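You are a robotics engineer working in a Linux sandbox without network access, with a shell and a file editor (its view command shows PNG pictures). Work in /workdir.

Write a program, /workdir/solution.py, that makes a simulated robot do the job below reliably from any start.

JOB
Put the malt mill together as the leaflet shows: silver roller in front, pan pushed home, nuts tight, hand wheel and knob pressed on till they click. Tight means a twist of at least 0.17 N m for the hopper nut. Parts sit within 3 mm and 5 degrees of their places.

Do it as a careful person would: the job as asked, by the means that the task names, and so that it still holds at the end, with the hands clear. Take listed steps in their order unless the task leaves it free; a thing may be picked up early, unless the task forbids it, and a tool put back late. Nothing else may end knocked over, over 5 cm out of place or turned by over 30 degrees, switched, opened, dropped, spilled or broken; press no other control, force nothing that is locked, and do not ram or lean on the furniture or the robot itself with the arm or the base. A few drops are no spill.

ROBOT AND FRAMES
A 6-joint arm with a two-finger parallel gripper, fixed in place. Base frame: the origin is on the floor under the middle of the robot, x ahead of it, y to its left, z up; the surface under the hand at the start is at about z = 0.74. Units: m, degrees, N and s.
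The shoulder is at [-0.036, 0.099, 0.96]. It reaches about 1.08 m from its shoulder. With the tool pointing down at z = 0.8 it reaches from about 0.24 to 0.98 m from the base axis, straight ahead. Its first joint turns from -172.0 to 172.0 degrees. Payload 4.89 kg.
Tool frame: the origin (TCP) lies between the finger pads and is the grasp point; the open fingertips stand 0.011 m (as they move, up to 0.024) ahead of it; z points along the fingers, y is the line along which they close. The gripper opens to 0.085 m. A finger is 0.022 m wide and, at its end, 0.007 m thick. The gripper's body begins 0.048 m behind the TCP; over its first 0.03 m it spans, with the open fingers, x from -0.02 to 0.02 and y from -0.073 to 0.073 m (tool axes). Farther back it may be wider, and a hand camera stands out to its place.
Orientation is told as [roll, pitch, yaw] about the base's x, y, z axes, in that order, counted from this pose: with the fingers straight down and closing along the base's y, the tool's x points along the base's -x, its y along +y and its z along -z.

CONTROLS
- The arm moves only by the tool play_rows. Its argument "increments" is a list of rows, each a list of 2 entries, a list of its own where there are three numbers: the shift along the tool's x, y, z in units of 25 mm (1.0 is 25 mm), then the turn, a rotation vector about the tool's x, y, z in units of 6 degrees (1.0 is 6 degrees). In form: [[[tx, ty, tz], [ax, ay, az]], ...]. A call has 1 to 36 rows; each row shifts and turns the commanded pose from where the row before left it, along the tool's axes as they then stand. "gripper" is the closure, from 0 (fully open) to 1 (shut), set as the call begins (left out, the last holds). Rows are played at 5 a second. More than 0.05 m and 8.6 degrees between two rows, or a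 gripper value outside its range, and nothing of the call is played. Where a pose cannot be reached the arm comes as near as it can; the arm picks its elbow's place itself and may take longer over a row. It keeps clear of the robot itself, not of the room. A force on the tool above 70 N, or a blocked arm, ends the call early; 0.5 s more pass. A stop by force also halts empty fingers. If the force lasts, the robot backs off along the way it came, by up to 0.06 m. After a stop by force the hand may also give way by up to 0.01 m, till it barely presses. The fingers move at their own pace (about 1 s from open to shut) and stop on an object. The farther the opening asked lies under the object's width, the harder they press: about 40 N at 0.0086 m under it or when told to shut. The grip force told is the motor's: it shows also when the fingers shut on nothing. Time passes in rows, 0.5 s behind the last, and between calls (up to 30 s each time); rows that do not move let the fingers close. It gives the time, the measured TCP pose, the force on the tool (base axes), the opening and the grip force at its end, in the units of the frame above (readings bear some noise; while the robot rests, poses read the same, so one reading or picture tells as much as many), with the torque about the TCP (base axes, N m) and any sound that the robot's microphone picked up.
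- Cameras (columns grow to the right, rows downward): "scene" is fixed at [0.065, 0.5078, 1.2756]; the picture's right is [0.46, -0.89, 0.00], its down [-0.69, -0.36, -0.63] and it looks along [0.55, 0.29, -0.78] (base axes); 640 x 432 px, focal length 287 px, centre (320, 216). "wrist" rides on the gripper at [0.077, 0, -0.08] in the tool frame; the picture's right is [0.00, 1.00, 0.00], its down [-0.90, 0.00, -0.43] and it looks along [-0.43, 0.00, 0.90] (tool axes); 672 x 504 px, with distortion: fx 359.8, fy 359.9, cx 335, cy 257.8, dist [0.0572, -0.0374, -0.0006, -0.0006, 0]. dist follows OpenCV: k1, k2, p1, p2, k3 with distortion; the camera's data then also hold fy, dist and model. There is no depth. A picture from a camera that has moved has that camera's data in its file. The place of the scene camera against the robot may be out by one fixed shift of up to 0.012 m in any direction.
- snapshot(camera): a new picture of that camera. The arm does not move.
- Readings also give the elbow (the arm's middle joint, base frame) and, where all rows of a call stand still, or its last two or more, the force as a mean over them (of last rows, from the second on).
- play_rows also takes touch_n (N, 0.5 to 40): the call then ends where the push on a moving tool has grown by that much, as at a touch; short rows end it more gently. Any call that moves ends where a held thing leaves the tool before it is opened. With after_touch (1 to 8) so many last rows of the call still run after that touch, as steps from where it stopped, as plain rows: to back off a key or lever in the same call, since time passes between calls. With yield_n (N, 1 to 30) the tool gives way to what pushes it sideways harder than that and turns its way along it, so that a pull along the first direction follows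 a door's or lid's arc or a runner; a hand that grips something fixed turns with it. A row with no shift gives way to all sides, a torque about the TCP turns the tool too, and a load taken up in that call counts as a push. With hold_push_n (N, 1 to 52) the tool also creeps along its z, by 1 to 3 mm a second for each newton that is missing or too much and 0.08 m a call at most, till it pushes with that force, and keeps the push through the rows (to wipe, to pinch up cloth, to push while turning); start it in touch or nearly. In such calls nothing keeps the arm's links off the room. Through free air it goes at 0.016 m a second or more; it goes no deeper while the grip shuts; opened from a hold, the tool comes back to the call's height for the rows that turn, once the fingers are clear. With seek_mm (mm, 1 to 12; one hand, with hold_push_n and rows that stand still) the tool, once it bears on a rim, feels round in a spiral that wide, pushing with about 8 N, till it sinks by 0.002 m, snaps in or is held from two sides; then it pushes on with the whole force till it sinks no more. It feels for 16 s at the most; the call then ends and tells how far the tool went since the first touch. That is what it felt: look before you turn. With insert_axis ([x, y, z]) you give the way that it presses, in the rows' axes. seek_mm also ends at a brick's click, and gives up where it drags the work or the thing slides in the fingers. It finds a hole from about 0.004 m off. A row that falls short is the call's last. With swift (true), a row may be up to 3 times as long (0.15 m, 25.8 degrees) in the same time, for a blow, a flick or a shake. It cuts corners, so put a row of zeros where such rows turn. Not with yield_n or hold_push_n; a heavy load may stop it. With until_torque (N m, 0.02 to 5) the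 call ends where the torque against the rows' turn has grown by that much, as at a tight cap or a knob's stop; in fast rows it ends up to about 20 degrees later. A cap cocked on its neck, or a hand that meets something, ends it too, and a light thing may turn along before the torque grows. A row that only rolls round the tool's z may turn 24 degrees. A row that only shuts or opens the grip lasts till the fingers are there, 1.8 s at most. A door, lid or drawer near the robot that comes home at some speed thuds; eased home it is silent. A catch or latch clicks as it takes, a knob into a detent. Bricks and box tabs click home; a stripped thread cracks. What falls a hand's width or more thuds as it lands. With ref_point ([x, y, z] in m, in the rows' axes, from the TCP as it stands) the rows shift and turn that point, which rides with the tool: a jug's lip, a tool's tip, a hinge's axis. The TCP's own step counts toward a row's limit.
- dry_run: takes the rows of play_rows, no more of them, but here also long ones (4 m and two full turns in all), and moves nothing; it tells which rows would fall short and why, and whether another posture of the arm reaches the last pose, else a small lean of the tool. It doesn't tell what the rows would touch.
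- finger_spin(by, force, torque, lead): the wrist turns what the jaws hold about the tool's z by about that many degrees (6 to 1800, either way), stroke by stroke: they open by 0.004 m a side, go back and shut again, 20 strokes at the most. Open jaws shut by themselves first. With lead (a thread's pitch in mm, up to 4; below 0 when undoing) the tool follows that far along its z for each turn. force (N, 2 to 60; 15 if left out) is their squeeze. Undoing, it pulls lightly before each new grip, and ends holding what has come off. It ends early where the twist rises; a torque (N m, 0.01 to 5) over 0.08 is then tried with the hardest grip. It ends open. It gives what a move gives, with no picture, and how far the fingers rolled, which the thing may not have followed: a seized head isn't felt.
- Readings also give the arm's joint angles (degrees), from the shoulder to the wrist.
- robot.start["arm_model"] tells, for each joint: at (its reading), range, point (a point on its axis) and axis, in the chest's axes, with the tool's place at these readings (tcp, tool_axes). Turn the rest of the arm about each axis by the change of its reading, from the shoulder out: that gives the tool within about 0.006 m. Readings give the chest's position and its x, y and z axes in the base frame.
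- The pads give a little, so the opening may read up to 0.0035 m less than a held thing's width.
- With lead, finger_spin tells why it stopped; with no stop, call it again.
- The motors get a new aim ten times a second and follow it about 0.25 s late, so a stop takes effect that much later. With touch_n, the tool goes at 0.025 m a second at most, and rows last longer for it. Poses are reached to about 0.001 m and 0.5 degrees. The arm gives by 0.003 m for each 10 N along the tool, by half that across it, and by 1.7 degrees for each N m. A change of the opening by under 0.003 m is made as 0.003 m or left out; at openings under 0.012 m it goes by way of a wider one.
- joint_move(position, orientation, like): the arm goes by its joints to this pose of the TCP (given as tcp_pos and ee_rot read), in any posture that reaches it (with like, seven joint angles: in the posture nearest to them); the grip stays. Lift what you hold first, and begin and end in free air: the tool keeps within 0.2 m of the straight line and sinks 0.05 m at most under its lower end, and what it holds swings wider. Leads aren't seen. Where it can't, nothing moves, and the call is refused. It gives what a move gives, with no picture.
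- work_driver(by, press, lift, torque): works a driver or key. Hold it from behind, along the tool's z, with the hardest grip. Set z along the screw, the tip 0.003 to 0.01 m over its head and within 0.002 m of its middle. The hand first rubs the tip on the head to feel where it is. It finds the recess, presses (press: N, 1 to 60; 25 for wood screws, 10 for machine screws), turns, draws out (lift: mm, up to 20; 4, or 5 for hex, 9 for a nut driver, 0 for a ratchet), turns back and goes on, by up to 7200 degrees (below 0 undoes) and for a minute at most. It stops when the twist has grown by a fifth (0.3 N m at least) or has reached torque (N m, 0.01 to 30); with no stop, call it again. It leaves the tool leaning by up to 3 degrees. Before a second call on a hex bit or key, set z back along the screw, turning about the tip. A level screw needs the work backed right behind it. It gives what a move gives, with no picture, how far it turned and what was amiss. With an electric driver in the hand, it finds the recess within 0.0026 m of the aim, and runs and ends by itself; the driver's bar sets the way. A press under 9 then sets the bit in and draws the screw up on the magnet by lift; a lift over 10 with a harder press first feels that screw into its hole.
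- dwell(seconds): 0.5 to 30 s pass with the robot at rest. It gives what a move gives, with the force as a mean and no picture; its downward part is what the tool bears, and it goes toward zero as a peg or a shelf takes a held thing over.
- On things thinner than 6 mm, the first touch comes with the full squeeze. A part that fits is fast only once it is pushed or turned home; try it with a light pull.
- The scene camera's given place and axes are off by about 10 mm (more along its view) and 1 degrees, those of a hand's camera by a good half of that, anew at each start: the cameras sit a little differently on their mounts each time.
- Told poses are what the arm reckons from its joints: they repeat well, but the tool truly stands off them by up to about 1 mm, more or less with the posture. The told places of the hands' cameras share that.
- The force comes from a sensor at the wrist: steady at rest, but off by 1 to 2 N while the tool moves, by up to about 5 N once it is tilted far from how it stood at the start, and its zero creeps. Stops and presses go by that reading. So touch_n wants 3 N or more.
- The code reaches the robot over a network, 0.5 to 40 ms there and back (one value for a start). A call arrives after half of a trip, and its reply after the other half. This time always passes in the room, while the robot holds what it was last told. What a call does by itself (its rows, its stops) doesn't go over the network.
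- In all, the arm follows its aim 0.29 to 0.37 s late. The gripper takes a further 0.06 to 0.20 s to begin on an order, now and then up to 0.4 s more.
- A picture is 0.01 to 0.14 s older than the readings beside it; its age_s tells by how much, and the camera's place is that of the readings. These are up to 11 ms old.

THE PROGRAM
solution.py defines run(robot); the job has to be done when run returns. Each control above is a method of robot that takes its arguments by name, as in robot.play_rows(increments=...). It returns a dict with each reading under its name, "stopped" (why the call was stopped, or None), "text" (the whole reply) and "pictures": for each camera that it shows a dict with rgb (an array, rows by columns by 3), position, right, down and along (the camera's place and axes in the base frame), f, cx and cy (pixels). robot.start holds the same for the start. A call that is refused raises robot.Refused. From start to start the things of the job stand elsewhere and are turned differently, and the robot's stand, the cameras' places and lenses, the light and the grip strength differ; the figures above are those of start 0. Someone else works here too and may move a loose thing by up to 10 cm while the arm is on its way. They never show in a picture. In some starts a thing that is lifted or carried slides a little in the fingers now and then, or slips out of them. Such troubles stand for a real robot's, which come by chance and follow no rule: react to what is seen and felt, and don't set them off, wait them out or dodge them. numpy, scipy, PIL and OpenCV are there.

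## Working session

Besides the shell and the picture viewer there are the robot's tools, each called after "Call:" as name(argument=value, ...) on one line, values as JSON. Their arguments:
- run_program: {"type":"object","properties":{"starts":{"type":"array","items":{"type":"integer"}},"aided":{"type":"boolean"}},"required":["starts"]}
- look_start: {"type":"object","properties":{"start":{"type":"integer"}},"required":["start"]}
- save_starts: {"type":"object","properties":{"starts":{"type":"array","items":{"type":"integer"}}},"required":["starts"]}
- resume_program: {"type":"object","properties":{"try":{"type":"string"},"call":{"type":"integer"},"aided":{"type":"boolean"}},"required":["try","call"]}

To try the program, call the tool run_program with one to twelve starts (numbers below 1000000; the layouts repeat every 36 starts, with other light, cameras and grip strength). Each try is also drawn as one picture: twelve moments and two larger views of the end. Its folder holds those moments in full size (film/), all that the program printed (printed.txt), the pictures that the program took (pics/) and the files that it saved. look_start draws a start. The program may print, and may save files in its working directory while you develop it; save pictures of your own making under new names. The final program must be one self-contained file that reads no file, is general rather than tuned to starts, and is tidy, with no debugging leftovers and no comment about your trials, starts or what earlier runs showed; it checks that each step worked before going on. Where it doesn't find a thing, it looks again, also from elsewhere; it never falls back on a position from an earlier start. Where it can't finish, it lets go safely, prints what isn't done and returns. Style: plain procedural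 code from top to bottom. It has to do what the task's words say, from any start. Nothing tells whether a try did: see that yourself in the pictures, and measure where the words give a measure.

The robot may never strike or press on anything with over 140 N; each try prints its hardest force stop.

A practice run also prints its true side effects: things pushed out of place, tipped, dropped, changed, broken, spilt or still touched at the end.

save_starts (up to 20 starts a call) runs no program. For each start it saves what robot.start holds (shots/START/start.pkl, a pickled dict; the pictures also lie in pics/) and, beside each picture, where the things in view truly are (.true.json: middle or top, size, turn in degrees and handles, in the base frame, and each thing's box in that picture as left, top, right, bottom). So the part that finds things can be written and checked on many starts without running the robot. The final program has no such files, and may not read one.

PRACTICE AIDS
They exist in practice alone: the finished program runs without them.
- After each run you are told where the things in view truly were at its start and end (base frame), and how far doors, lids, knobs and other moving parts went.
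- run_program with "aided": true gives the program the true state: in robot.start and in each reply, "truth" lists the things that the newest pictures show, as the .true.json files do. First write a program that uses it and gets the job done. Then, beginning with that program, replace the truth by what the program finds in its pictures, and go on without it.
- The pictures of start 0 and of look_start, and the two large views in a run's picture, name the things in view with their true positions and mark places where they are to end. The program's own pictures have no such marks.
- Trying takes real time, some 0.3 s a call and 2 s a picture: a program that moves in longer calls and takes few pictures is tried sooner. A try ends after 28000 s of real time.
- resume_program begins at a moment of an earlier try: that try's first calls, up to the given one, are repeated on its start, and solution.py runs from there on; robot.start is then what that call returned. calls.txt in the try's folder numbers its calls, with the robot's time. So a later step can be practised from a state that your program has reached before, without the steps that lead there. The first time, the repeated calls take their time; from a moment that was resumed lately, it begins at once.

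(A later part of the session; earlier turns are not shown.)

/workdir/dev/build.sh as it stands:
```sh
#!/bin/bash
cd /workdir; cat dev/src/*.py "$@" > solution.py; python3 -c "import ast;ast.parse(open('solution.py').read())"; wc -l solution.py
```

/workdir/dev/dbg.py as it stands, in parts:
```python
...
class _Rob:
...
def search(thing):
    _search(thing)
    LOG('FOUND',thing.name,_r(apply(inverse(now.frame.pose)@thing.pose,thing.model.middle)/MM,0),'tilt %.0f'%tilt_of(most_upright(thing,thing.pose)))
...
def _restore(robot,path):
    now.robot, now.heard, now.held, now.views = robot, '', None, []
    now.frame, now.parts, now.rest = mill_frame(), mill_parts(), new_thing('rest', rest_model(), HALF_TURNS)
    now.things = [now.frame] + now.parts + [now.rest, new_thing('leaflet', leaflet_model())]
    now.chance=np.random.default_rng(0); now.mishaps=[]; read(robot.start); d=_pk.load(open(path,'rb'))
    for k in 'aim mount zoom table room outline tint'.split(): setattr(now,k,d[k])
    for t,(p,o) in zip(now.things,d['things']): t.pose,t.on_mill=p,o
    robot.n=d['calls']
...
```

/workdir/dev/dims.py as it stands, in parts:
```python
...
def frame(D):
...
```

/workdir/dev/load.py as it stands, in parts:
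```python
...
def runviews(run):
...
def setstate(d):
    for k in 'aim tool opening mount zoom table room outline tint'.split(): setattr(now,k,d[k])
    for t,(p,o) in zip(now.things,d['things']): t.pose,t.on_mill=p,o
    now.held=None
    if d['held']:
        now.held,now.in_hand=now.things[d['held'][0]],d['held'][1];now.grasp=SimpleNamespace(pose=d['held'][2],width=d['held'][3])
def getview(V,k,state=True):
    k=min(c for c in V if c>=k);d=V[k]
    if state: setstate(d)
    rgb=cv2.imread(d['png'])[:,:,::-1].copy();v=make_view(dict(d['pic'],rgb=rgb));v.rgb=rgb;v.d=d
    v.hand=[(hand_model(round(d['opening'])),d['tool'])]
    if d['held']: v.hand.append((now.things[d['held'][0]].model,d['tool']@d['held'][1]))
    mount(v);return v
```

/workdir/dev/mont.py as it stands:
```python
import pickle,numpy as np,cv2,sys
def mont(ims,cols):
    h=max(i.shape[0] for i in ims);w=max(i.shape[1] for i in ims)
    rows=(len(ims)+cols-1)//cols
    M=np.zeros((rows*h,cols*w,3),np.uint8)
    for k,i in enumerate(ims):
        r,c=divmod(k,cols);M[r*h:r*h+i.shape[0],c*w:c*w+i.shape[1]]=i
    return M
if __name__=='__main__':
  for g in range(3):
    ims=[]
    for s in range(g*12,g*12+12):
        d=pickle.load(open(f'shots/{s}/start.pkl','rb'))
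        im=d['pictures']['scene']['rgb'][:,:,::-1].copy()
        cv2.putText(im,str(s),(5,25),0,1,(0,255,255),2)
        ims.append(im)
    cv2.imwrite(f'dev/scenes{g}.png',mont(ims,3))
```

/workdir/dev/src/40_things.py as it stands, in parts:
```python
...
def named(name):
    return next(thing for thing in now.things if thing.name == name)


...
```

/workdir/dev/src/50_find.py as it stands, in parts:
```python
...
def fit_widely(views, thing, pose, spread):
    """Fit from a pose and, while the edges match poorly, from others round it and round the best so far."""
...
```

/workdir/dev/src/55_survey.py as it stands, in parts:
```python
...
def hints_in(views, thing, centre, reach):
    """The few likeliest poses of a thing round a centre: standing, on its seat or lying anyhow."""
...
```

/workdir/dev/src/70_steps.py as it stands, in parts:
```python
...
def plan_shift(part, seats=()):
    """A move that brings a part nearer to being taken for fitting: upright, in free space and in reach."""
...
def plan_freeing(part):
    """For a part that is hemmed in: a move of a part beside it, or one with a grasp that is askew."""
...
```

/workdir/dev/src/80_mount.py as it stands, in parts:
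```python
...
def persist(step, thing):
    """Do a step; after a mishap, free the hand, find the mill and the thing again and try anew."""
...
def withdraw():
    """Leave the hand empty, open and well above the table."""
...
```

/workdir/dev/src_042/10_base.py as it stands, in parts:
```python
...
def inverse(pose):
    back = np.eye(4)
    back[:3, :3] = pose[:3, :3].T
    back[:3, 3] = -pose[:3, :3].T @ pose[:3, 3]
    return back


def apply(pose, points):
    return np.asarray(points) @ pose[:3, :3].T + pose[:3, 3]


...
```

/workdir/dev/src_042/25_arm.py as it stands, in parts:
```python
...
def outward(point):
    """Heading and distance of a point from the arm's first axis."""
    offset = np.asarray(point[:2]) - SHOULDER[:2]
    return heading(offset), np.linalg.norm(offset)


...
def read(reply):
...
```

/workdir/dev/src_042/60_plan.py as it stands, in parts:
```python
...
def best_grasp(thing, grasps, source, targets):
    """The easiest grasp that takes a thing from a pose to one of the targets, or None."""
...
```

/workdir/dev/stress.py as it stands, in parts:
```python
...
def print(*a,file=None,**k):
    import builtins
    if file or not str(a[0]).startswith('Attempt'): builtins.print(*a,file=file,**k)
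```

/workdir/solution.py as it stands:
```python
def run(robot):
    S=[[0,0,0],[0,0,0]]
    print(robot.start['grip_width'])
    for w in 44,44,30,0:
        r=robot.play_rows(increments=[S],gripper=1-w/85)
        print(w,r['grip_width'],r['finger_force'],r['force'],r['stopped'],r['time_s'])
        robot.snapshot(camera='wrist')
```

```bash
cd /workdir && cat > /tmp/a.py <<'EOF'
exec(open('/workdir/dev/load.py').read())
V=runviews('043_start2014/')
setstate(V[139]);views=[getview(V,k,False) for k in V if 123<=k<=139]
l=named('leaflet');l.pose=fit_widely(views,l,l.pose,ON_TABLE)[0]
t=named('black roller');t.pose=hints_in(views,t,now.frame.pose[:3,3],0.76)[0]
pickle.dump((l.pose,t.pose),open('/tmp/p.pkl','wb'))
print('in leaflet frame',apply(inverse(l.pose)@t.pose,[(-.0763,0,.016),(0,0,.016),(.097,0,.016)])/MM, outward(t.pose[:3,3]))
seats=[now.frame.pose@s for s in t.seats]
t0=time.time();print(best_grasp(t,t.fitting,t.pose,seats),time.time()-t0)
p=plan_shift(t,seats);print(p is not None,time.time()-t0)
p=plan_freeing(t);print(p is not None,time.time()-t0)
if p: print(p.thing.name,p.grasp.opening,p.cost)
EOF
time python3 /tmp/a.py; cat dev/b2.sh
```

```text
in leaflet frame [[-217.017  -37.669   27.614]
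 [-143.271  -20.729   17.802]
 [ -49.518    0.807    5.327]] (np.float64(46.009920520151994), np.float64(0.9881223341745972))
namespace(thing=namespace(name='black roller', model=namespace(solids=[namespace(corners=array([[-0.027,  0.   ,  0.   ],
       [-0.027,  0.004,  0.001],
       [-0.027,  0.008,  0.002],
       [-0.027,  0.011,  0.005],
       [-0.027,  0.014,  0.008],
       [-0.027,  0.015,  0.012],
       [-0.027,  0.016,  0.016],
       [-0.027,  0.015,  0.02 ],
       [-0.027,  0.014,  0.024],
       [-0.027,  0.011,  0.027],
       [-0.027,  0.008,  0.03 ],
       [-0.027,  0.004,  0.031],
       [-0.027,  0.   ,  0.032],
       [-0.027, -0.004,  0.031],
       [-0.027, -0.008,  0.03 ],
       [-0.027, -0.011,  0.027],
       [-0.027, -0.014,  0.024],
       [-0.027, -0.015,  0.02 ],
       [-0.027, -0.016,  0.016],
       [-0.027, -0.015,  0.012],
       [-0.027, -0.014,  0.008],
       [-0.027, -0.011,  0.005],
       [-0.027, -0.008,  0.002],
       [-0.027, -0.004,  0.001],
       [ 0.027,  0.   ,  0.   ],
       [ 0.027,  0.004,  0.001],
       [ 0.027,  0.008,  0.002],
       [ 0.027,  0.011,  0.005],
       [ 0.027,  0.014,  0.008],
       [ 0.027,  0.015,  0.012],
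       [ 0.027,  0.016,  0.016],
       [ 0.027,  0.015,  0.02 ],
       [ 0.027,  0.014,  0.024],
       [ 0.027,  0.011,  0.027],
       [ 0.027,  0.008,  0.03 ],
       [ 0.027,  0.004,  0.031],
       [ 0.027,  0.   ,  0.032],
       [ 0.027, -0.004,  0.031],
       [ 0.027, -0.008,  0.03 ],
       [ 0.027, -0.011,  0.027],
       [ 0.027, -0.014,  0.024],
       [ 0.027, -0.015,  0.02 ],
       [ 0.027, -0.016,  0.016],
       [ 0.027, -0.015,  0.012],
       [ 0.027, -0.014,  0.008],
       [ 0.027, -0.011,  0.005],
       [ 0.027, -0.008,  0.002],
       [ 0.027, -0.004,  0.001]]), planes=array([[-1.   ,  0.   ,  0.   , -0.027],
       [ 0.   , -0.991, -0.131, -0.014],
       [-0.   , -0.991,  0.131, -0.018],
       [ 0.   , -0.924, -0.383, -0.01 ],
       [-0.   , -0.924,  0.383, -0.022],
       [ 0.   , -0.793, -0.609, -0.006],
       [-0.   , -0.793,  0.609, -0.026],
       [ 0.   , -0.609, -0.793, -0.003],
       [-0.   , -0.609,  0.793, -0.029],
       [ 0.   , -0.383, -0.924, -0.001],
       [-0.   , -0.383,  0.924, -0.031],
       [ 0.   , -0.131, -0.991, -0.   ],
       [-0.   , -0.131,  0.991, -0.032],
       [-0.   ,  0.131, -0.991, -0.   ],
       [-0.   ,  0.131,  0.991, -0.032],
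       [ 0.   ,  0.383, -0.924, -0.001],
       [-0.   ,  0.383,  0.924, -0.031],
       [ 0.   ,  0.609, -0.793, -0.003],
       [-0.   ,  0.609,  0.793, -0.029],
       [ 0.   ,  0.793, -0.609, -0.006],
       [-0.   ,  0.793,  0.609, -0.026],
       [ 0.   ,  0.924, -0.383, -0.01 ],
       [ 0.   ,  0.924,  0.383, -0.022],
       [ 0.   ,  0.991, -0.131, -0.014],
       [-0.   ,  0.991,  0.131, -0.018],
       [ 1.   , -0.   ,  0.   , -0.027]]), edges=[], low=array([-0.027, -0.016,  0.   ]), high=array([0.027, 0.016, 0.032]), colour='black', profile=array([[ 0.016, -0.027],
       [ 0.016,  0.027]]), place=array([[ 0.   ,  0.   ,  1.   ,  0.   ],
       [ 0.   ,  1.   ,  0.   ,  0.   ],
       [-1.   ,  0.   ,  0.   ,  0.016],
       [ 0.   ,  0.   ,  0.   ,  1.   ]])), namespace(corners=array([[-0.076,  0.   ,  0.011],
       [-0.076,  0.001,  0.011],
       [-0.076,  0.002,  0.012],
       [-0.076,  0.004,  0.012],
       [-0.076,  0.004,  0.013],
       [-0.076,  0.005,  0.015],
       [-0.076,  0.005,  0.016],
       [-0.076,  0.005,  0.017],
       [-0.076,  0.004,  0.018],
       [-0.076,  0.004,  0.02 ],
       [-0.076,  0.003,  0.02 ],
       [-0.076,  0.001,  0.021],
       [-0.076,  0.   ,  0.021],
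       [-0.076, -0.001,  0.021],
       [-0.076, -0.002,  0.02 ],
       [-0.076, -0.004,  0.02 ],
       [-0.076, -0.004,  0.018],
       [-0.076, -0.005,  0.017],
       [-0.076, -0.005,  0.016],
       [-0.076, -0.005,  0.015],
       [-0.076, -0.004,  0.013],
       [-0.076, -0.004,  0.012],
       [-0.076, -0.003,  0.012],
       [-0.076, -0.001,  0.011],
       [ 0.081,  0.   ,  0.011],
       [ 0.081,  0.001,  0.011],
       [ 0.081,  0.002,  0.012],
       [ 0.081,  0.004,  0.012],
       [ 0.081,  0.004,  0.014],
       [ 0.081,  0.005,  0.015],
       [ 0.081,  0.005,  0.016],
       [ 0.081,  0.005,  0.017],
       [ 0.081,  0.004,  0.019],
       [ 0.081,  0.004,  0.02 ],
       [ 0.081,  0.003,  0.02 ],
       [ 0.081,  0.001,  0.021],
       [ 0.081,  0.   ,  0.021],
       [ 0.081, -0.001,  0.021],
       [ 0.081, -0.002,  0.02 ],
       [ 0.081, -0.004,  0.02 ],
       [ 0.081, -0.004,  0.019],
       [ 0.081, -0.005,  0.017],
       [ 0.081, -0.005,  0.016],
       [ 0.081, -0.005,  0.015],
       [ 0.081, -0.004,  0.014],
       [ 0.081, -0.004,  0.012],
       [ 0.081, -0.003,  0.012],
       [ 0.081, -0.001,  0.011]]), planes=array([[-1.   , -0.   ,  0.   , -0.076],
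       [ 0.   , -0.991, -0.131, -0.003],
       [-0.   , -0.991,  0.131, -0.007],
       [ 0.   , -0.924, -0.383,  0.001],
       [-0.   , -0.924,  0.383, -0.011],
       [ 0.   , -0.793, -0.609,  0.005],
       [-0.   , -0.793,  0.609, -0.015],
       [ 0.   , -0.609, -0.793,  0.008],
       [-0.   , -0.609,  0.793, -0.018],
       [ 0.   , -0.383, -0.924,  0.01 ],
       [-0.   , -0.383,  0.924, -0.02 ],
       [ 0.   , -0.131, -0.991,  0.011],
       [-0.   , -0.131,  0.991, -0.021],
       [ 0.   ,  0.131, -0.991,  0.011],
       [-0.   ,  0.131,  0.991, -0.021],
       [ 0.   ,  0.383, -0.924,  0.01 ],
       [-0.   ,  0.383,  0.924, -0.02 ],
       [ 0.   ,  0.609, -0.793,  0.008],
       [-0.   ,  0.609,  0.793, -0.018],
       [ 0.   ,  0.793, -0.609,  0.005],
       [-0.   ,  0.793,  0.609, -0.015],
       [ 0.   ,  0.924, -0.383,  0.001],
       [-0.   ,  0.924,  0.383, -0.011],
       [ 0.   ,  0.991, -0.131, -0.003],
       [-0.   ,  0.991,  0.131, -0.007],
       [ 1.   , -0.   ,  0.   , -0.081]]), edges=[], low=array([-0.076, -0.005,  0.011]), high=array([0.081, 0.005, 0.021]), colour='pale', profile=array([[ 0.005, -0.076],
       [ 0.005,  0.081]]), place=array([[ 0.   ,  0.   ,  1.   ,  0.   ],
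       [ 0.   ,  1.   ,  0.   ,  0.   ],
       [-1.   ,  0.   ,  0.   ,  0.016],
       [ 0.   ,  0.   ,  0.   ,  1.   ]])), namespace(corners=array([[ 0.081,  0.   ,  0.008],
       [ 0.081,  0.002,  0.008],
       [ 0.081,  0.004,  0.009],
       [ 0.081,  0.006,  0.01 ],
       [ 0.081,  0.007,  0.012],
       [ 0.081,  0.008,  0.014],
       [ 0.081,  0.008,  0.016],
       [ 0.081,  0.008,  0.018],
       [ 0.081,  0.007,  0.02 ],
       [ 0.081,  0.006,  0.022],
       [ 0.081,  0.004,  0.023],
       [ 0.081,  0.002,  0.024],
       [ 0.081,  0.   ,  0.024],
       [ 0.081, -0.002,  0.024],
       [ 0.081, -0.004,  0.023],
       [ 0.081, -0.006,  0.022],
       [ 0.081, -0.007,  0.02 ],
       [ 0.081, -0.008,  0.018],
       [ 0.081, -0.008,  0.016],
       [ 0.081, -0.008,  0.014],
       [ 0.081, -0.007,  0.012],
       [ 0.081, -0.006,  0.01 ],
       [ 0.081, -0.004,  0.009],
       [ 0.081, -0.002,  0.008],
       [ 0.085,  0.   ,  0.008],
       [ 0.085,  0.002,  0.008],
       [ 0.085,  0.004,  0.009],
       [ 0.085,  0.006,  0.01 ],
       [ 0.085,  0.007,  0.012],
       [ 0.085,  0.008,  0.014],
       [ 0.085,  0.008,  0.016],
       [ 0.085,  0.008,  0.018],
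       [ 0.085,  0.007,  0.02 ],
       [ 0.085,  0.006,  0.022],
       [ 0.085,  0.004,  0.023],
       [ 0.085,  0.002,  0.024],
       [ 0.085,  0.   ,  0.024],
       [ 0.085, -0.002,  0.024],
       [ 0.085, -0.004,  0.023],
       [ 0.085, -0.006,  0.022],
       [ 0.085, -0.007,  0.02 ],
       [ 0.085, -0.008,  0.018],
       [ 0.085, -0.008,  0.016],
       [ 0.085, -0.008,  0.014],
       [ 0.085, -0.007,  0.012],
       [ 0.085, -0.006,  0.01 ],
       [ 0.085, -0.004,  0.009],
       [ 0.085, -0.002,  0.008]]), planes=array([[-1.   ,  0.   ,  0.   ,  0.081],
       [ 0.   , -0.991, -0.131, -0.006],
       [ 0.   , -0.991,  0.131, -0.01 ],
       [ 0.   , -0.924, -0.383, -0.002],
       [-0.   , -0.924,  0.383, -0.014],
       [ 0.   , -0.793, -0.609,  0.002],
       [ 0.   , -0.793,  0.609, -0.018],
       [ 0.   , -0.609, -0.793,  0.005],
       [-0.   , -0.609,  0.793, -0.021],
       [ 0.   , -0.383, -0.924,  0.007],
       [ 0.   , -0.383,  0.924, -0.023],
       [ 0.   , -0.131, -0.991,  0.008],
       [ 0.   , -0.131,  0.991, -0.024],
       [-0.   ,  0.131, -0.991,  0.008],
       [ 0.   ,  0.131,  0.991, -0.024],
       [-0.   ,  0.383, -0.924,  0.007],
       [-0.   ,  0.383,  0.924, -0.023],
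       [ 0.   ,  0.609, -0.793,  0.005],
       [ 0.   ,  0.609,  0.793, -0.021],
       [-0.   ,  0.793, -0.609,  0.002],
       [-0.   ,  0.793,  0.609, -0.018],
       [-0.   ,  0.924, -0.383, -0.002],
       [ 0.   ,  0.924,  0.383, -0.014],
       [-0.   ,  0.991, -0.131, -0.006],
       [ 0.   ,  0.991,  0.131, -0.01 ],
       [ 1.   ,  0.   , -0.   , -0.085]]), edges=[], low=array([ 0.081, -0.008,  0.008]), high=array([0.085, 0.008, 0.024]), colour='pale', profile=array([[0.008, 0.081],
       [0.008, 0.085]]), place=array([[ 0.   ,  0.   ,  1.   ,  0.   ],
       [ 0.   ,  1.   ,  0.   ,  0.   ],
       [-1.   ,  0.   ,  0.   ,  0.016],
       [ 0.   ,  0.   ,  0.   ,  1.   ]])), namespace(corners=array([[ 0.085,  0.   ,  0.012],
       [ 0.085,  0.001,  0.012],
       [ 0.085,  0.002,  0.013],
       [ 0.085,  0.003,  0.013],
       [ 0.085,  0.003,  0.014],
       [ 0.085,  0.004,  0.015],
       [ 0.085,  0.004,  0.016],
       [ 0.085,  0.004,  0.017],
       [ 0.085,  0.003,  0.018],
       [ 0.085,  0.003,  0.019],
       [ 0.085,  0.002,  0.019],
       [ 0.085,  0.001,  0.02 ],
       [ 0.085,  0.   ,  0.02 ],
       [ 0.085, -0.001,  0.02 ],
       [ 0.085, -0.002,  0.019],
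       [ 0.085, -0.003,  0.019],
       [ 0.085, -0.003,  0.018],
       [ 0.085, -0.004,  0.017],
       [ 0.085, -0.004,  0.016],
       [ 0.085, -0.004,  0.015],
       [ 0.085, -0.003,  0.014],
       [ 0.085, -0.003,  0.013],
       [ 0.085, -0.002,  0.013],
       [ 0.085, -0.001,  0.012],
       [ 0.098,  0.   ,  0.012],
       [ 0.098,  0.001,  0.012],
       [ 0.098,  0.002,  0.013],
       [ 0.098,  0.003,  0.013],
       [ 0.098,  0.003,  0.014],
       [ 0.098,  0.004,  0.015],
       [ 0.098,  0.004,  0.016],
       [ 0.098,  0.004,  0.017],
       [ 0.098,  0.003,  0.018],
       [ 0.098,  0.003,  0.019],
       [ 0.098,  0.002,  0.019],
       [ 0.098,  0.001,  0.02 ],
       [ 0.098,  0.   ,  0.02 ],
       [ 0.098, -0.001,  0.02 ],
       [ 0.098, -0.002,  0.019],
       [ 0.098, -0.003,  0.019],
       [ 0.098, -0.003,  0.018],
       [ 0.098, -0.004,  0.017],
       [ 0.098, -0.004,  0.016],
       [ 0.098, -0.004,  0.015],
       [ 0.098, -0.003,  0.014],
       [ 0.098, -0.003,  0.013],
       [ 0.098, -0.002,  0.013],
       [ 0.098, -0.001,  0.012]]), planes=array([[-1.   ,  0.   ,  0.   ,  0.085],
       [-0.   , -0.991, -0.131, -0.002],
       [ 0.   , -0.991,  0.131, -0.006],
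       [-0.   , -0.924, -0.383,  0.002],
       [-0.   , -0.924,  0.383, -0.01 ],
       [ 0.   , -0.793, -0.609,  0.006],
       [-0.   , -0.793,  0.609, -0.014],
       [-0.   , -0.609, -0.793,  0.009],
       [ 0.   , -0.609,  0.793, -0.017],
       [ 0.   , -0.383, -0.924,  0.011],
       [ 0.   , -0.383,  0.924, -0.019],
       [ 0.   , -0.131, -0.991,  0.012],
       [-0.   , -0.131,  0.991, -0.02 ],
       [ 0.   ,  0.131, -0.991,  0.012],
       [-0.   ,  0.131,  0.991, -0.02 ],
       [ 0.   ,  0.383, -0.924,  0.011],
       [-0.   ,  0.383,  0.924, -0.019],
       [ 0.   ,  0.609, -0.793,  0.009],
       [-0.   ,  0.609,  0.793, -0.017],
       [ 0.   ,  0.793, -0.609,  0.006],
       [-0.   ,  0.793,  0.609, -0.014],
       [-0.   ,  0.924, -0.383,  0.002],
       [ 0.   ,  0.924,  0.383, -0.01 ],
       [ 0.   ,  0.991, -0.131, -0.002],
       [-0.   ,  0.991,  0.131, -0.006],
       [ 1.   , -0.   ,  0.   , -0.098]]), edges=[], low=array([ 0.085, -0.004,  0.012]), high=array([0.098, 0.004, 0.02 ]), colour='pale', profile=array([[0.004, 0.085],
       [0.004, 0.098]]), place=array([[ 0.   ,  0.   ,  1.   ,  0.   ],
       [ 0.   ,  1.   ,  0.   ,  0.   ],
       [-1.   ,  0.   ,  0.   ,  0.016],
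       [ 0.   ,  0.   ,  0.   ,  1.   ]]))], edge=array([[-0.076, -0.005,  0.014],
       [-0.076, -0.005,  0.017],
       [-0.076, -0.004,  0.018],
       [-0.076, -0.004,  0.013],
       [-0.076, -0.002,  0.011],
       [-0.076, -0.003,  0.02 ],
       [-0.076, -0.001,  0.021],
       [-0.076,  0.   ,  0.011],
       [-0.076,  0.001,  0.021],
       [-0.076,  0.002,  0.011],
       [-0.076,  0.003,  0.02 ],
       [-0.076,  0.004,  0.013],
       [-0.076,  0.005,  0.014],
       [-0.076,  0.005,  0.017],
       [-0.076,  0.004,  0.018],
       [-0.027, -0.015,  0.012],
       [-0.027, -0.016,  0.014],
       [-0.027, -0.016,  0.016],
       [-0.027, -0.016,  0.018],
       [-0.027, -0.015,  0.02 ],
       [-0.027, -0.014,  0.008],
       [-0.027, -0.015,  0.01 ],
       [-0.027, -0.015,  0.022],
       [-0.027, -0.014,  0.024],
       [-0.027, -0.013,  0.006],
       [-0.027, -0.013,  0.026],
       [-0.027, -0.011,  0.005],
       [-0.027, -0.011,  0.027],
       [-0.027, -0.01 ,  0.003],
       [-0.027, -0.01 ,  0.029],
       [-0.027, -0.008,  0.002],
       [-0.027, -0.008,  0.03 ],
       [-0.027, -0.006,  0.001],
       [-0.027, -0.006,  0.031],
       [-0.027, -0.004,  0.001],
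       [-0.027, -0.004,  0.031],
       [-0.027, -0.002,  0.   ],
       [-0.027, -0.002,  0.032],
       [-0.027,  0.   ,  0.   ],
       [-0.027,  0.   ,  0.032],
       [-0.027,  0.002,  0.   ],
       [-0.027,  0.002,  0.032],
       [-0.027,  0.004,  0.001],
       [-0.027,  0.004,  0.031],
       [-0.027,  0.006,  0.001],
       [-0.027,  0.006,  0.031],
       [-0.027,  0.008,  0.002],
       [-0.027,  0.008,  0.03 ],
       [-0.027,  0.01 ,  0.003],
       [-0.027,  0.01 ,  0.029],
       [-0.027,  0.011,  0.005],
       [-0.027,  0.011,  0.027],
       [-0.027,  0.013,  0.006],
       [-0.027,  0.013,  0.026],
       [-0.027,  0.014,  0.008],
       [-0.027,  0.015,  0.01 ],
       [-0.027,  0.015,  0.022],
       [-0.027,  0.014,  0.024],
       [-0.027,  0.015,  0.012],
       [-0.027,  0.016,  0.014],
       [-0.027,  0.016,  0.016],
       [-0.027,  0.016,  0.018],
       [-0.027,  0.015,  0.02 ],
       [ 0.027, -0.015,  0.012],
       [ 0.027, -0.016,  0.014],
       [ 0.027, -0.016,  0.016],
       [ 0.027, -0.016,  0.018],
       [ 0.027, -0.015,  0.02 ],
       [ 0.027, -0.014,  0.008],
       [ 0.027, -0.015,  0.01 ],
       [ 0.027, -0.015,  0.022],
       [ 0.027, -0.014,  0.024],
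       [ 0.027, -0.013,  0.006],
       [ 0.027, -0.013,  0.026],
       [ 0.027, -0.011,  0.005],
       [ 0.027, -0.011,  0.027],
       [ 0.027, -0.01 ,  0.003],
       [ 0.027, -0.01 ,  0.029],
       [ 0.027, -0.008,  0.002],
       [ 0.027, -0.008,  0.03 ],
       [ 0.027, -0.006,  0.001],
       [ 0.027, -0.006,  0.031],
< truncated lines 390-1436 >
...,
       [ 0.   ,  0.   ,  0.   ,  1.   ]]), width=32, cost=0.8999999999999999, opening=40), namespace(pose=array([[ 0.866,  0.   , -0.5  , -0.01 ],
       [ 0.   , -1.   ,  0.   ,  0.   ],
       [-0.5  , -0.   , -0.866,  0.03 ],
       [ 0.   ,  0.   ,  0.   ,  1.   ]]), square=array([[ 0.866,  0.   , -0.5  , -0.01 ],
       [ 0.   , -1.   ,  0.   ,  0.   ],
       [-0.5  , -0.   , -0.866,  0.03 ],
       [ 0.   ,  0.   ,  0.   ,  1.   ]]), width=32, cost=0.6, opening=40), namespace(pose=array([[ 0.866,  0.   , -0.5  , -0.007],
       [ 0.   , -1.   ,  0.   ,  0.   ],
       [-0.5  , -0.   , -0.866,  0.035],
       [ 0.   ,  0.   ,  0.   ,  1.   ]]), square=array([[ 0.866,  0.   , -0.5  , -0.007],
       [ 0.   , -1.   ,  0.   ,  0.   ],
       [-0.5  , -0.   , -0.866,  0.035],
       [ 0.   ,  0.   ,  0.   ,  1.   ]]), width=32, cost=0.8999999999999999, opening=40), namespace(pose=array([[-0.707,  0.   , -0.707, -0.006],
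       [ 0.   ,  1.   ,  0.   ,  0.   ],
       [ 0.707,  0.   , -0.707,  0.028],
       [ 0.   ,  0.   ,  0.   ,  1.   ]]), square=array([[-0.707,  0.   , -0.707, -0.006],
       [ 0.   ,  1.   ,  0.   ,  0.   ],
       [ 0.707,  0.   , -0.707,  0.028],
       [ 0.   ,  0.   ,  0.   ,  1.   ]]), width=32, cost=0.6, opening=40), namespace(pose=array([[-0.707,  0.   , -0.707, -0.003],
       [ 0.   ,  1.   ,  0.   ,  0.   ],
       [ 0.707,  0.   , -0.707,  0.031],
       [ 0.   ,  0.   ,  0.   ,  1.   ]]), square=array([[-0.707,  0.   , -0.707, -0.003],
       [ 0.   ,  1.   ,  0.   ,  0.   ],
       [ 0.707,  0.   , -0.707,  0.031],
       [ 0.   ,  0.   ,  0.   ,  1.   ]]), width=32, cost=0.8999999999999999, opening=40), namespace(pose=array([[ 0.707,  0.   , -0.707, -0.006],
       [ 0.   , -1.   ,  0.   ,  0.   ],
       [-0.707, -0.   , -0.707,  0.028],
       [ 0.   ,  0.   ,  0.   ,  1.   ]]), square=array([[ 0.707,  0.   , -0.707, -0.006],
       [ 0.   , -1.   ,  0.   ,  0.   ],
       [-0.707, -0.   , -0.707,  0.028],
       [ 0.   ,  0.   ,  0.   ,  1.   ]]), width=32, cost=0.6, opening=40), namespace(pose=array([[ 0.707,  0.   , -0.707, -0.003],
       [ 0.   , -1.   ,  0.   ,  0.   ],
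       [-0.707, -0.   , -0.707,  0.031],
       [ 0.   ,  0.   ,  0.   ,  1.   ]]), square=array([[ 0.707,  0.   , -0.707, -0.003],
       [ 0.   , -1.   ,  0.   ,  0.   ],
       [-0.707, -0.   , -0.707,  0.031],
       [ 0.   ,  0.   ,  0.   ,  1.   ]]), width=32, cost=0.8999999999999999, opening=40), namespace(pose=array([[-0.707,  0.   ,  0.707,  0.006],
       [ 0.   ,  1.   ,  0.   ,  0.   ],
       [-0.707,  0.   , -0.707,  0.028],
       [ 0.   ,  0.   ,  0.   ,  1.   ]]), square=array([[-0.707,  0.   ,  0.707,  0.006],
       [ 0.   ,  1.   ,  0.   ,  0.   ],
       [-0.707,  0.   , -0.707,  0.028],
       [ 0.   ,  0.   ,  0.   ,  1.   ]]), width=32, cost=0.6, opening=40), namespace(pose=array([[-0.707,  0.   ,  0.707,  0.003],
       [ 0.   ,  1.   ,  0.   ,  0.   ],
       [-0.707,  0.   , -0.707,  0.031],
       [ 0.   ,  0.   ,  0.   ,  1.   ]]), square=array([[-0.707,  0.   ,  0.707,  0.003],
       [ 0.   ,  1.   ,  0.   ,  0.   ],
       [-0.707,  0.   , -0.707,  0.031],
       [ 0.   ,  0.   ,  0.   ,  1.   ]]), width=32, cost=0.8999999999999999, opening=40), namespace(pose=array([[ 0.707,  0.   ,  0.707,  0.006],
       [ 0.   , -1.   ,  0.   ,  0.   ],
       [ 0.707,  0.   , -0.707,  0.028],
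       [ 0.   ,  0.   ,  0.   ,  1.   ]]), square=array([[ 0.707,  0.   ,  0.707,  0.006],
       [ 0.   , -1.   ,  0.   ,  0.   ],
       [ 0.707,  0.   , -0.707,  0.028],
       [ 0.   ,  0.   ,  0.   ,  1.   ]]), width=32, cost=0.6, opening=40), namespace(pose=array([[ 0.707,  0.   ,  0.707,  0.003],
       [ 0.   , -1.   ,  0.   ,  0.   ],
       [ 0.707,  0.   , -0.707,  0.031],
       [ 0.   ,  0.   ,  0.   ,  1.   ]]), square=array([[ 0.707,  0.   ,  0.707,  0.003],
       [ 0.   , -1.   ,  0.   ,  0.   ],
       [ 0.707,  0.   , -0.707,  0.031],
       [ 0.   ,  0.   ,  0.   ,  1.   ]]), width=32, cost=0.8999999999999999, opening=40), namespace(pose=array([[-0.866,  0.   ,  0.5  ,  0.01 ],
       [ 0.   ,  1.   ,  0.   ,  0.   ],
       [-0.5  ,  0.   , -0.866,  0.03 ],
       [ 0.   ,  0.   ,  0.   ,  1.   ]]), square=array([[-0.866,  0.   ,  0.5  ,  0.01 ],
       [ 0.   ,  1.   ,  0.   ,  0.   ],
       [-0.5  ,  0.   , -0.866,  0.03 ],
       [ 0.   ,  0.   ,  0.   ,  1.   ]]), width=32, cost=0.6, opening=40), namespace(pose=array([[-0.866,  0.   ,  0.5  ,  0.007],
       [ 0.   ,  1.   ,  0.   ,  0.   ],
       [-0.5  ,  0.   , -0.866,  0.035],
       [ 0.   ,  0.   ,  0.   ,  1.   ]]), square=array([[-0.866,  0.   ,  0.5  ,  0.007],
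       [ 0.   ,  1.   ,  0.   ,  0.   ],
       [-0.5  ,  0.   , -0.866,  0.035],
       [ 0.   ,  0.   ,  0.   ,  1.   ]]), width=32, cost=0.8999999999999999, opening=40), namespace(pose=array([[ 0.866,  0.   ,  0.5  ,  0.01 ],
       [ 0.   , -1.   ,  0.   ,  0.   ],
       [ 0.5  ,  0.   , -0.866,  0.03 ],
       [ 0.   ,  0.   ,  0.   ,  1.   ]]), square=array([[ 0.866,  0.   ,  0.5  ,  0.01 ],
       [ 0.   , -1.   ,  0.   ,  0.   ],
       [ 0.5  ,  0.   , -0.866,  0.03 ],
       [ 0.   ,  0.   ,  0.   ,  1.   ]]), width=32, cost=0.6, opening=40), namespace(pose=array([[ 0.866,  0.   ,  0.5  ,  0.007],
       [ 0.   , -1.   ,  0.   ,  0.   ],
       [ 0.5  ,  0.   , -0.866,  0.035],
       [ 0.   ,  0.   ,  0.   ,  1.   ]]), square=array([[ 0.866,  0.   ,  0.5  ,  0.007],
       [ 0.   , -1.   ,  0.   ,  0.   ],
       [ 0.5  ,  0.   , -0.866,  0.035],
       [ 0.   ,  0.   ,  0.   ,  1.   ]]), width=32, cost=0.8999999999999999, opening=40), namespace(pose=array([[-0.966,  0.   ,  0.259,  0.014],
       [ 0.   ,  1.   ,  0.   ,  0.   ],
       [-0.259,  0.   , -0.966,  0.032],
       [ 0.   ,  0.   ,  0.   ,  1.   ]]), square=array([[-0.966,  0.   ,  0.259,  0.014],
       [ 0.   ,  1.   ,  0.   ,  0.   ],
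       [-0.259,  0.   , -0.966,  0.032],
       [ 0.   ,  0.   ,  0.   ,  1.   ]]), width=32, cost=0.6, opening=40), namespace(pose=array([[-0.966,  0.   ,  0.259,  0.012],
       [ 0.   ,  1.   ,  0.   ,  0.   ],
       [-0.259,  0.   , -0.966,  0.037],
       [ 0.   ,  0.   ,  0.   ,  1.   ]]), square=array([[-0.966,  0.   ,  0.259,  0.012],
       [ 0.   ,  1.   ,  0.   ,  0.   ],
       [-0.259,  0.   , -0.966,  0.037],
       [ 0.   ,  0.   ,  0.   ,  1.   ]]), width=32, cost=0.8999999999999999, opening=40), namespace(pose=array([[ 0.966,  0.   ,  0.259,  0.014],
       [ 0.   , -1.   ,  0.   ,  0.   ],
       [ 0.259,  0.   , -0.966,  0.032],
       [ 0.   ,  0.   ,  0.   ,  1.   ]]), square=array([[ 0.966,  0.   ,  0.259,  0.014],
       [ 0.   , -1.   ,  0.   ,  0.   ],
       [ 0.259,  0.   , -0.966,  0.032],
       [ 0.   ,  0.   ,  0.   ,  1.   ]]), width=32, cost=0.6, opening=40), namespace(pose=array([[ 0.966,  0.   ,  0.259,  0.012],
       [ 0.   , -1.   ,  0.   ,  0.   ],
       [ 0.259,  0.   , -0.966,  0.037],
       [ 0.   ,  0.   ,  0.   ,  1.   ]]), square=array([[ 0.966,  0.   ,  0.259,  0.012],
       [ 0.   , -1.   ,  0.   ,  0.   ],
       [ 0.259,  0.   , -0.966,  0.037],
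       [ 0.   ,  0.   ,  0.   ,  1.   ]]), width=32, cost=0.8999999999999999, opening=40), namespace(pose=array([[-1.   ,  0.   ,  0.   ,  0.018],
       [ 0.   ,  1.   ,  0.   ,  0.   ],
       [-0.   ,  0.   , -1.   ,  0.032],
       [ 0.   ,  0.   ,  0.   ,  1.   ]]), square=array([[-1.   ,  0.   ,  0.   ,  0.018],
       [ 0.   ,  1.   ,  0.   ,  0.   ],
       [-0.   ,  0.   , -1.   ,  0.032],
       [ 0.   ,  0.   ,  0.   ,  1.   ]]), width=32, cost=0.6, opening=40), namespace(pose=array([[-1.   ,  0.   ,  0.   ,  0.018],
       [ 0.   ,  1.   ,  0.   ,  0.   ],
       [-0.   ,  0.   , -1.   ,  0.037],
       [ 0.   ,  0.   ,  0.   ,  1.   ]]), square=array([[-1.   ,  0.   ,  0.   ,  0.018],
       [ 0.   ,  1.   ,  0.   ,  0.   ],
       [-0.   ,  0.   , -1.   ,  0.037],
       [ 0.   ,  0.   ,  0.   ,  1.   ]]), width=32, cost=0.8999999999999999, opening=40), namespace(pose=array([[ 1.   ,  0.   ,  0.   ,  0.018],
       [ 0.   , -1.   ,  0.   ,  0.   ],
       [ 0.   ,  0.   , -1.   ,  0.032],
       [ 0.   ,  0.   ,  0.   ,  1.   ]]), square=array([[ 1.   ,  0.   ,  0.   ,  0.018],
       [ 0.   , -1.   ,  0.   ,  0.   ],
       [ 0.   ,  0.   , -1.   ,  0.032],
       [ 0.   ,  0.   ,  0.   ,  1.   ]]), width=32, cost=0.6, opening=40), namespace(pose=array([[ 1.   ,  0.   ,  0.   ,  0.018],
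       [ 0.   , -1.   ,  0.   ,  0.   ],
       [ 0.   ,  0.   , -1.   ,  0.037],
       [ 0.   ,  0.   ,  0.   ,  1.   ]]), square=array([[ 1.   ,  0.   ,  0.   ,  0.018],
       [ 0.   , -1.   ,  0.   ,  0.   ],
       [ 0.   ,  0.   , -1.   ,  0.037],
       [ 0.   ,  0.   ,  0.   ,  1.   ]]), width=32, cost=0.8999999999999999, opening=40), namespace(pose=array([[-0.966,  0.   , -0.259,  0.022],
       [ 0.   ,  1.   ,  0.   ,  0.   ],
       [ 0.259,  0.   , -0.966,  0.032],
       [ 0.   ,  0.   ,  0.   ,  1.   ]]), square=array([[-0.966,  0.   , -0.259,  0.022],
       [ 0.   ,  1.   ,  0.   ,  0.   ],
       [ 0.259,  0.   , -0.966,  0.032],
       [ 0.   ,  0.   ,  0.   ,  1.   ]]), width=32, cost=0.6, opening=40), namespace(pose=array([[-0.966,  0.   , -0.259,  0.024],
       [ 0.   ,  1.   ,  0.   ,  0.   ],
       [ 0.259,  0.   , -0.966,  0.037],
       [ 0.   ,  0.   ,  0.   ,  1.   ]]), square=array([[-0.966,  0.   , -0.259,  0.024],
       [ 0.   ,  1.   ,  0.   ,  0.   ],
       [ 0.259,  0.   , -0.966,  0.037],
       [ 0.   ,  0.   ,  0.   ,  1.   ]]), width=32, cost=0.8999999999999999, opening=40), namespace(pose=array([[ 0.966,  0.   , -0.259,  0.022],
       [ 0.   , -1.   ,  0.   ,  0.   ],
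       [-0.259, -0.   , -0.966,  0.032],
       [ 0.   ,  0.   ,  0.   ,  1.   ]]), square=array([[ 0.966,  0.   , -0.259,  0.022],
       [ 0.   , -1.   ,  0.   ,  0.   ],
       [-0.259, -0.   , -0.966,  0.032],
       [ 0.   ,  0.   ,  0.   ,  1.   ]]), width=32, cost=0.6, opening=40), namespace(pose=array([[ 0.966,  0.   , -0.259,  0.024],
       [ 0.   , -1.   ,  0.   ,  0.   ],
       [-0.259, -0.   , -0.966,  0.037],
       [ 0.   ,  0.   ,  0.   ,  1.   ]]), square=array([[ 0.966,  0.   , -0.259,  0.024],
       [ 0.   , -1.   ,  0.   ,  0.   ],
       [-0.259, -0.   , -0.966,  0.037],
       [ 0.   ,  0.   ,  0.   ,  1.   ]]), width=32, cost=0.8999999999999999, opening=40), namespace(pose=array([[-0.866,  0.   , -0.5  ,  0.026],
       [ 0.   ,  1.   ,  0.   ,  0.   ],
       [ 0.5  ,  0.   , -0.866,  0.03 ],
       [ 0.   ,  0.   ,  0.   ,  1.   ]]), square=array([[-0.866,  0.   , -0.5  ,  0.026],
       [ 0.   ,  1.   ,  0.   ,  0.   ],
       [ 0.5  ,  0.   , -0.866,  0.03 ],
       [ 0.   ,  0.   ,  0.   ,  1.   ]]), width=32, cost=0.6, opening=40), namespace(pose=array([[-0.866,  0.   , -0.5  ,  0.029],
       [ 0.   ,  1.   ,  0.   ,  0.   ],
       [ 0.5  ,  0.   , -0.866,  0.035],
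       [ 0.   ,  0.   ,  0.   ,  1.   ]]), square=array([[-0.866,  0.   , -0.5  ,  0.029],
       [ 0.   ,  1.   ,  0.   ,  0.   ],
       [ 0.5  ,  0.   , -0.866,  0.035],
       [ 0.   ,  0.   ,  0.   ,  1.   ]]), width=32, cost=0.8999999999999999, opening=40), namespace(pose=array([[ 0.866,  0.   , -0.5  ,  0.026],
       [ 0.   , -1.   ,  0.   ,  0.   ],
       [-0.5  , -0.   , -0.866,  0.03 ],
       [ 0.   ,  0.   ,  0.   ,  1.   ]]), square=array([[ 0.866,  0.   , -0.5  ,  0.026],
       [ 0.   , -1.   ,  0.   ,  0.   ],
       [-0.5  , -0.   , -0.866,  0.03 ],
       [ 0.   ,  0.   ,  0.   ,  1.   ]]), width=32, cost=0.6, opening=40), namespace(pose=array([[ 0.866,  0.   , -0.5  ,  0.029],
       [ 0.   , -1.   ,  0.   ,  0.   ],
       [-0.5  , -0.   , -0.866,  0.035],
       [ 0.   ,  0.   ,  0.   ,  1.   ]]), square=array([[ 0.866,  0.   , -0.5  ,  0.029],
       [ 0.   , -1.   ,  0.   ,  0.   ],
       [-0.5  , -0.   , -0.866,  0.035],
       [ 0.   ,  0.   ,  0.   ,  1.   ]]), width=32, cost=0.8999999999999999, opening=40), namespace(pose=array([[-0.707,  0.   , -0.707,  0.03 ],
       [ 0.   ,  1.   ,  0.   ,  0.   ],
       [ 0.707,  0.   , -0.707,  0.028],
       [ 0.   ,  0.   ,  0.   ,  1.   ]]), square=array([[-0.707,  0.   , -0.707,  0.03 ],
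       [ 0.   ,  1.   ,  0.   ,  0.   ],
       [ 0.707,  0.   , -0.707,  0.028],
       [ 0.   ,  0.   ,  0.   ,  1.   ]]), width=32, cost=0.6, opening=40), namespace(pose=array([[-0.707,  0.   , -0.707,  0.033],
       [ 0.   ,  1.   ,  0.   ,  0.   ],
       [ 0.707,  0.   , -0.707,  0.031],
       [ 0.   ,  0.   ,  0.   ,  1.   ]]), square=array([[-0.707,  0.   , -0.707,  0.033],
       [ 0.   ,  1.   ,  0.   ,  0.   ],
       [ 0.707,  0.   , -0.707,  0.031],
       [ 0.   ,  0.   ,  0.   ,  1.   ]]), width=32, cost=0.8999999999999999, opening=40), namespace(pose=array([[ 0.707,  0.   , -0.707,  0.03 ],
       [ 0.   , -1.   ,  0.   ,  0.   ],
       [-0.707, -0.   , -0.707,  0.028],
       [ 0.   ,  0.   ,  0.   ,  1.   ]]), square=array([[ 0.707,  0.   , -0.707,  0.03 ],
       [ 0.   , -1.   ,  0.   ,  0.   ],
       [-0.707, -0.   , -0.707,  0.028],
       [ 0.   ,  0.   ,  0.   ,  1.   ]]), width=32, cost=0.6, opening=40), namespace(pose=array([[ 0.707,  0.   , -0.707,  0.033],
       [ 0.   , -1.   ,  0.   ,  0.   ],
       [-0.707, -0.   , -0.707,  0.031],
       [ 0.   ,  0.   ,  0.   ,  1.   ]]), square=array([[ 0.707,  0.   , -0.707,  0.033],
       [ 0.   , -1.   ,  0.   ,  0.   ],
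       [-0.707, -0.   , -0.707,  0.031],
       [ 0.   ,  0.   ,  0.   ,  1.   ]]), width=32, cost=0.8999999999999999, opening=40)], pose=array([[ 0.755,  0.655,  0.031,  0.746],
       [-0.642,  0.749, -0.165,  0.711],
       [-0.131,  0.105,  0.986,  0.743],
       [ 0.   ,  0.   ,  0.   ,  1.   ]]), on_mill=None), grasp=namespace(pose=array([[ 0.966,  0.   ,  0.259, -0.004],
       [ 0.   , -1.   ,  0.   ,  0.   ],
       [ 0.259,  0.   , -0.966,  0.031],
       [ 0.   ,  0.   ,  0.   ,  1.   ]]), square=array([[ 0.966,  0.   ,  0.259, -0.004],
       [ 0.   , -1.   ,  0.   ,  0.   ],
       [ 0.259,  0.   , -0.966,  0.031],
       [ 0.   ,  0.   ,  0.   ,  1.   ]]), width=32, cost=0.0, opening=50), origin=array([[ 0.755,  0.64 , -0.14 ,  0.749],
       [-0.642,  0.681, -0.353,  0.714],
       [-0.131,  0.356,  0.925,  0.744],
       [ 0.   ,  0.   ,  0.   ,  1.   ]]), goal=array([[-0.768, -0.64 , -0.   ,  0.527],
       [ 0.64 , -0.768,  0.   ,  0.557],
       [-0.   , -0.   ,  1.   ,  0.809],
       [ 0.   ,  0.   ,  0.   ,  1.   ]]), cost=np.float64(2.4229903396124515)) 0.31108808517456055
True 1.1528375148773193
True 2.0919673442840576
black roller 41.056744723679785 1.442667345070197
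#!/bin/bash
cd /workdir; export OMP_NUM_THREADS=1 OPENBLAS_NUM_THREADS=1
python3 dev/b2.py 0 2 $1 > /tmp/b0.txt 2>&1 & python3 dev/b2.py 1 2 $1 > /tmp/b1.txt 2>&1; wait; cat /tmp/b0.txt /tmp/b1.txt | sort -n > /tmp/b.txt
awk '{n[$4]++; if($2!="ok") f[$4]++; s[$4]+=$3; t[$4]+=$NF} END{for(k in n) printf "%s %d/%d fail, %.1f moves, %.0fs\n",k,f[k],n[k],s[k]/n[k],t[k]/n[k]}' /tmp/b.txt
real	0m22.639s
user	0m25.914s
sys	0m0.460s
```

```bash
cd /workdir && ls dev/*.py | tr '\n' ' '; for f in $(grep -l "_restore(" dev/*.py | grep -v dbg.py | xargs ls -t | head -1); do echo; echo "--- $f"; cat $f | cut -c1-200; done; ls runs/043_start2014/state* runs/043_start2016/state* | tr '\n' ' '
```

```text
dev/b1.py dev/b2.py dev/b3.py dev/b4.py dev/chk.py dev/crop.py dev/d1.py dev/d2.py dev/d3.py dev/dbg.py dev/dims.py dev/e1.py dev/e2.py dev/e3.py dev/e4.py dev/e5.py dev/e6.py dev/e7.py dev/e7h.py dev/e8.py dev/e9.py dev/f2.py dev/f3.py dev/fh.py dev/finds.py dev/fw.py dev/geo.py dev/inhand.py dev/lay.py dev/lib0.py dev/load.py dev/mont.py dev/phys.py dev/raw.py dev/risk.py dev/rs.py dev/shade.py dev/shade2.py dev/shares.py dev/show.py dev/sim.py dev/stat.py dev/stress.py dev/sub.py dev/sv.py dev/t1.py dev/t10.py dev/t11.py dev/t12.py dev/t13.py dev/t14.py dev/t15.py dev/t16.py dev/t17.py dev/t18.py dev/t19.py dev/t2.py dev/t20.py dev/t3.py dev/t4.py dev/t5.py dev/t6.py dev/t7.py dev/t8.py dev/t9.py dev/top.py dev/ways.py 
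--- dev/e9.py

def run(robot):
    robot=_Rob(robot)
    _restore(robot,'/workdir/runs/026_start17/state_159.pkl')
    now.aim=now.tool
    home=now.aim
    for dyaw in (0,-33,-15,20,57):
        move(shift(z=0.03)@home); move(shift(z=0.03)@home@turn(EZ,dyaw)); move(home@turn(EZ,dyaw)@shift(z=0.015),0.01,rest=3)
        f0,t0=now.force,now.torque
        feel(0.03*now.aim[:3,2],0.002,5)
        LOG('yaw',dyaw,'stop',_d(now.frame.pose,now.tool))
        for k in range(4):
            nudge(-1*MM*EZ,rest=3)
            f=now.tool[:3,:3].T@(now.force-f0); t=now.tool[:3,:3].T@(now.torque-t0)
            LOG('  z',_d(now.frame.pose,now.tool)[2],'f',_r(f),'t',_r(t,2),'at',_r(np.cross(f,t)/max(f@f,1)/MM))
            if np.linalg.norm(f)>9 or now.tool[2,3]<now.table+0.028: break
        if dyaw==0: robot.snapshot(camera='scene') if False else None
    move(shift(z=0.05)@home)
runs/043_start2014/state_31.pkl runs/043_start2014/state_49.pkl runs/043_start2014/state_79.pkl runs/043_start2016/state_102.pkl runs/043_start2016/state_145.pkl runs/043_start2016/state_193.pkl runs/043_start2016/state_224.pkl runs/043_start2016/state_245.pkl runs/043_start2016/state_299.pkl runs/043_start2016/state_31.pkl runs/043_start2016/state_369.pkl runs/043_start2016/state_390.pkl runs/043_start2016/state_418.pkl runs/043_start2016/state_437.pkl runs/043_start2016/state_47.pkl runs/043_start2016/state_490.pkl runs/043_start2016/state_534.pkl runs/043_start2016/state_583.pkl runs/043_start2016/state_633.pkl runs/043_start2016/state_675.pkl runs/043_start2016/state_723.pkl runs/043_start2016/state_74.pkl runs/043_start2016/state_767.pkl runs/043_start2016/state_816.pkl runs/043_start2016/state_864.pkl runs/043_start2016/state_913.pkl runs/043_start2016/state_955.pkl 
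```

```bash
cd /workdir && cat > dev/res.py <<'EOF'

CASES={218:('043_start2014/state_79.pkl',97,1,True),1342:('043_start2016/state_490.pkl',490,1,False),249:('043_start2016/state_102.pkl',102,2,False)}
def run(robot):
    robot=_Rob(robot)
    path,n,count,lost=CASES[round(robot.start['time_s'])]
    _restore(robot,'/workdir/runs/'+path); robot.n=n; now.aim=now.tool
    todo=[p for p in now.parts if p.on_mill is None][:count]
    try:
        if lost: search(todo[0])
        for p in todo: persist(mount_part,p)
    except Failed as e: print('Stopped',e)
    withdraw()
EOF
dev/build.sh dev/dbg.py dev/res.py
```

```text
2337 solution.py
```

Call:
resume_program(try="043_start2014", call=97)

```text
start 2014: the program ran to its end; ended at 469 s after 95 calls; force stops 0; side effects: none; picture: runs/045_start2014/film.png
truly, at the start (base frame, m): mill frame middle [0.557, 0.623, 0.808], turned -8.0 degrees; grist pan middle [0.329, 0.59, 0.761], turned -44.0 degrees; drive roller middle [0.772, 0.412, 0.762], turned -150.0 degrees; idle roller middle [0.832, 0.472, 0.762], turned -150.0 degrees; bearing keeper middle [0.492, 0.303, 0.755], turned -123.0 degrees; bearing keeper middle [0.628, 0.404, 0.755], turned 171.0 degrees; malt hopper middle [0.447, 0.82, 0.777], turned -40.0 degrees; finger guard middle [0.38, 0.722, 0.751], turned 80.0 degrees; hopper lid middle [0.168, 0.9, 0.753], turned 94.0 degrees; hopper nut middle [0.431, 0.455, 0.752], turned -165.0 degrees; hopper nut middle [0.459, 0.388, 0.752], turned 111.0 degrees; hand wheel middle [0.643, 0.285, 0.76], turned 150.0 degrees; roller knob middle [0.208, 0.675, 0.753], turned -31.0 degrees
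truly, at the end (base frame, m): mill frame middle [0.517, 0.545, 0.808], turned -40.0 degrees; grist pan middle [0.507, 0.533, 0.773], turned -40.0 degrees; drive roller middle [0.772, 0.412, 0.762], turned -151.0 degrees; idle roller middle [0.519, 0.564, 0.825], turned 50.0 degrees; bearing keeper middle [0.492, 0.303, 0.755], turned -123.0 degrees; bearing keeper middle [0.628, 0.404, 0.755], turned 171.0 degrees; malt hopper middle [0.447, 0.82, 0.777], turned -40.0 degrees; finger guard middle [0.38, 0.722, 0.751], turned 80.0 degrees; hopper lid middle [0.168, 0.9, 0.753], turned 94.0 degrees; hopper nut middle [0.431, 0.455, 0.752], turned -165.0 degrees; hopper nut middle [0.459, 0.388, 0.752], turned 111.0 degrees; hand wheel middle [0.643, 0.285, 0.76], turned 150.0 degrees; roller knob middle [0.208, 0.675, 0.753], turned -31.0 degrees
```

Call:
resume_program(try="043_start2016", call=490)

```text
start 2016: the program ran to its end; ended at 1622 s after 94 calls; force stops 0; side effects: none; picture: runs/046_start2016/film.png
truly, at the start (base frame, m): mill frame middle [0.434, 0.632, 0.808], turned 132.0 degrees; grist pan middle [0.172, 0.571, 0.761], turned -66.0 degrees; drive roller middle [0.59, 0.418, 0.762], turned -161.0 degrees; idle roller middle [0.661, 0.466, 0.762], turned -161.0 degrees; bearing keeper middle [0.409, 0.417, 0.755], turned -35.0 degrees; bearing keeper middle [0.45, 0.372, 0.755], turned 142.0 degrees; malt hopper middle [0.312, 0.882, 0.777], turned -107.0 degrees; finger guard middle [0.085, 0.678, 0.751], turned 65.0 degrees; hopper lid middle [0.029, 0.952, 0.753], turned -166.0 degrees; hopper nut middle [0.244, 0.493, 0.752], turned 148.0 degrees; hopper nut middle [0.314, 0.597, 0.752], turned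 -80.0 degrees; hand wheel middle [0.494, 0.232, 0.76], turned 112.0 degrees; roller knob middle [0.167, 0.801, 0.753], turned -26.0 degrees
truly, at the end (base frame, m): mill frame middle [0.454, 0.572, 0.808], turned -34.0 degrees; grist pan middle [0.445, 0.559, 0.773], turned -34.0 degrees; drive roller middle [0.454, 0.592, 0.825], turned 56.0 degrees; idle roller middle [0.454, 0.552, 0.825], turned -124.0 degrees; bearing keeper middle [0.507, 0.536, 0.846], turned -34.0 degrees; bearing keeper middle [0.401, 0.608, 0.846], turned 146.0 degrees; malt hopper middle [0.454, 0.571, 0.898], turned -34.0 degrees; finger guard middle [0.085, 0.678, 0.751], turned 65.0 degrees; hopper lid middle [0.029, 0.952, 0.753], turned -166.0 degrees; hopper nut middle [0.244, 0.493, 0.752], turned 148.0 degrees; hopper nut middle [0.323, 0.603, 0.752], turned -78.0 degrees; hand wheel middle [0.494, 0.232, 0.76], turned 112.0 degrees; roller knob middle [0.167, 0.801, 0.753], turned -26.0 degrees
Attempt 1 with the hopper: the fingers missed the hopper.
```

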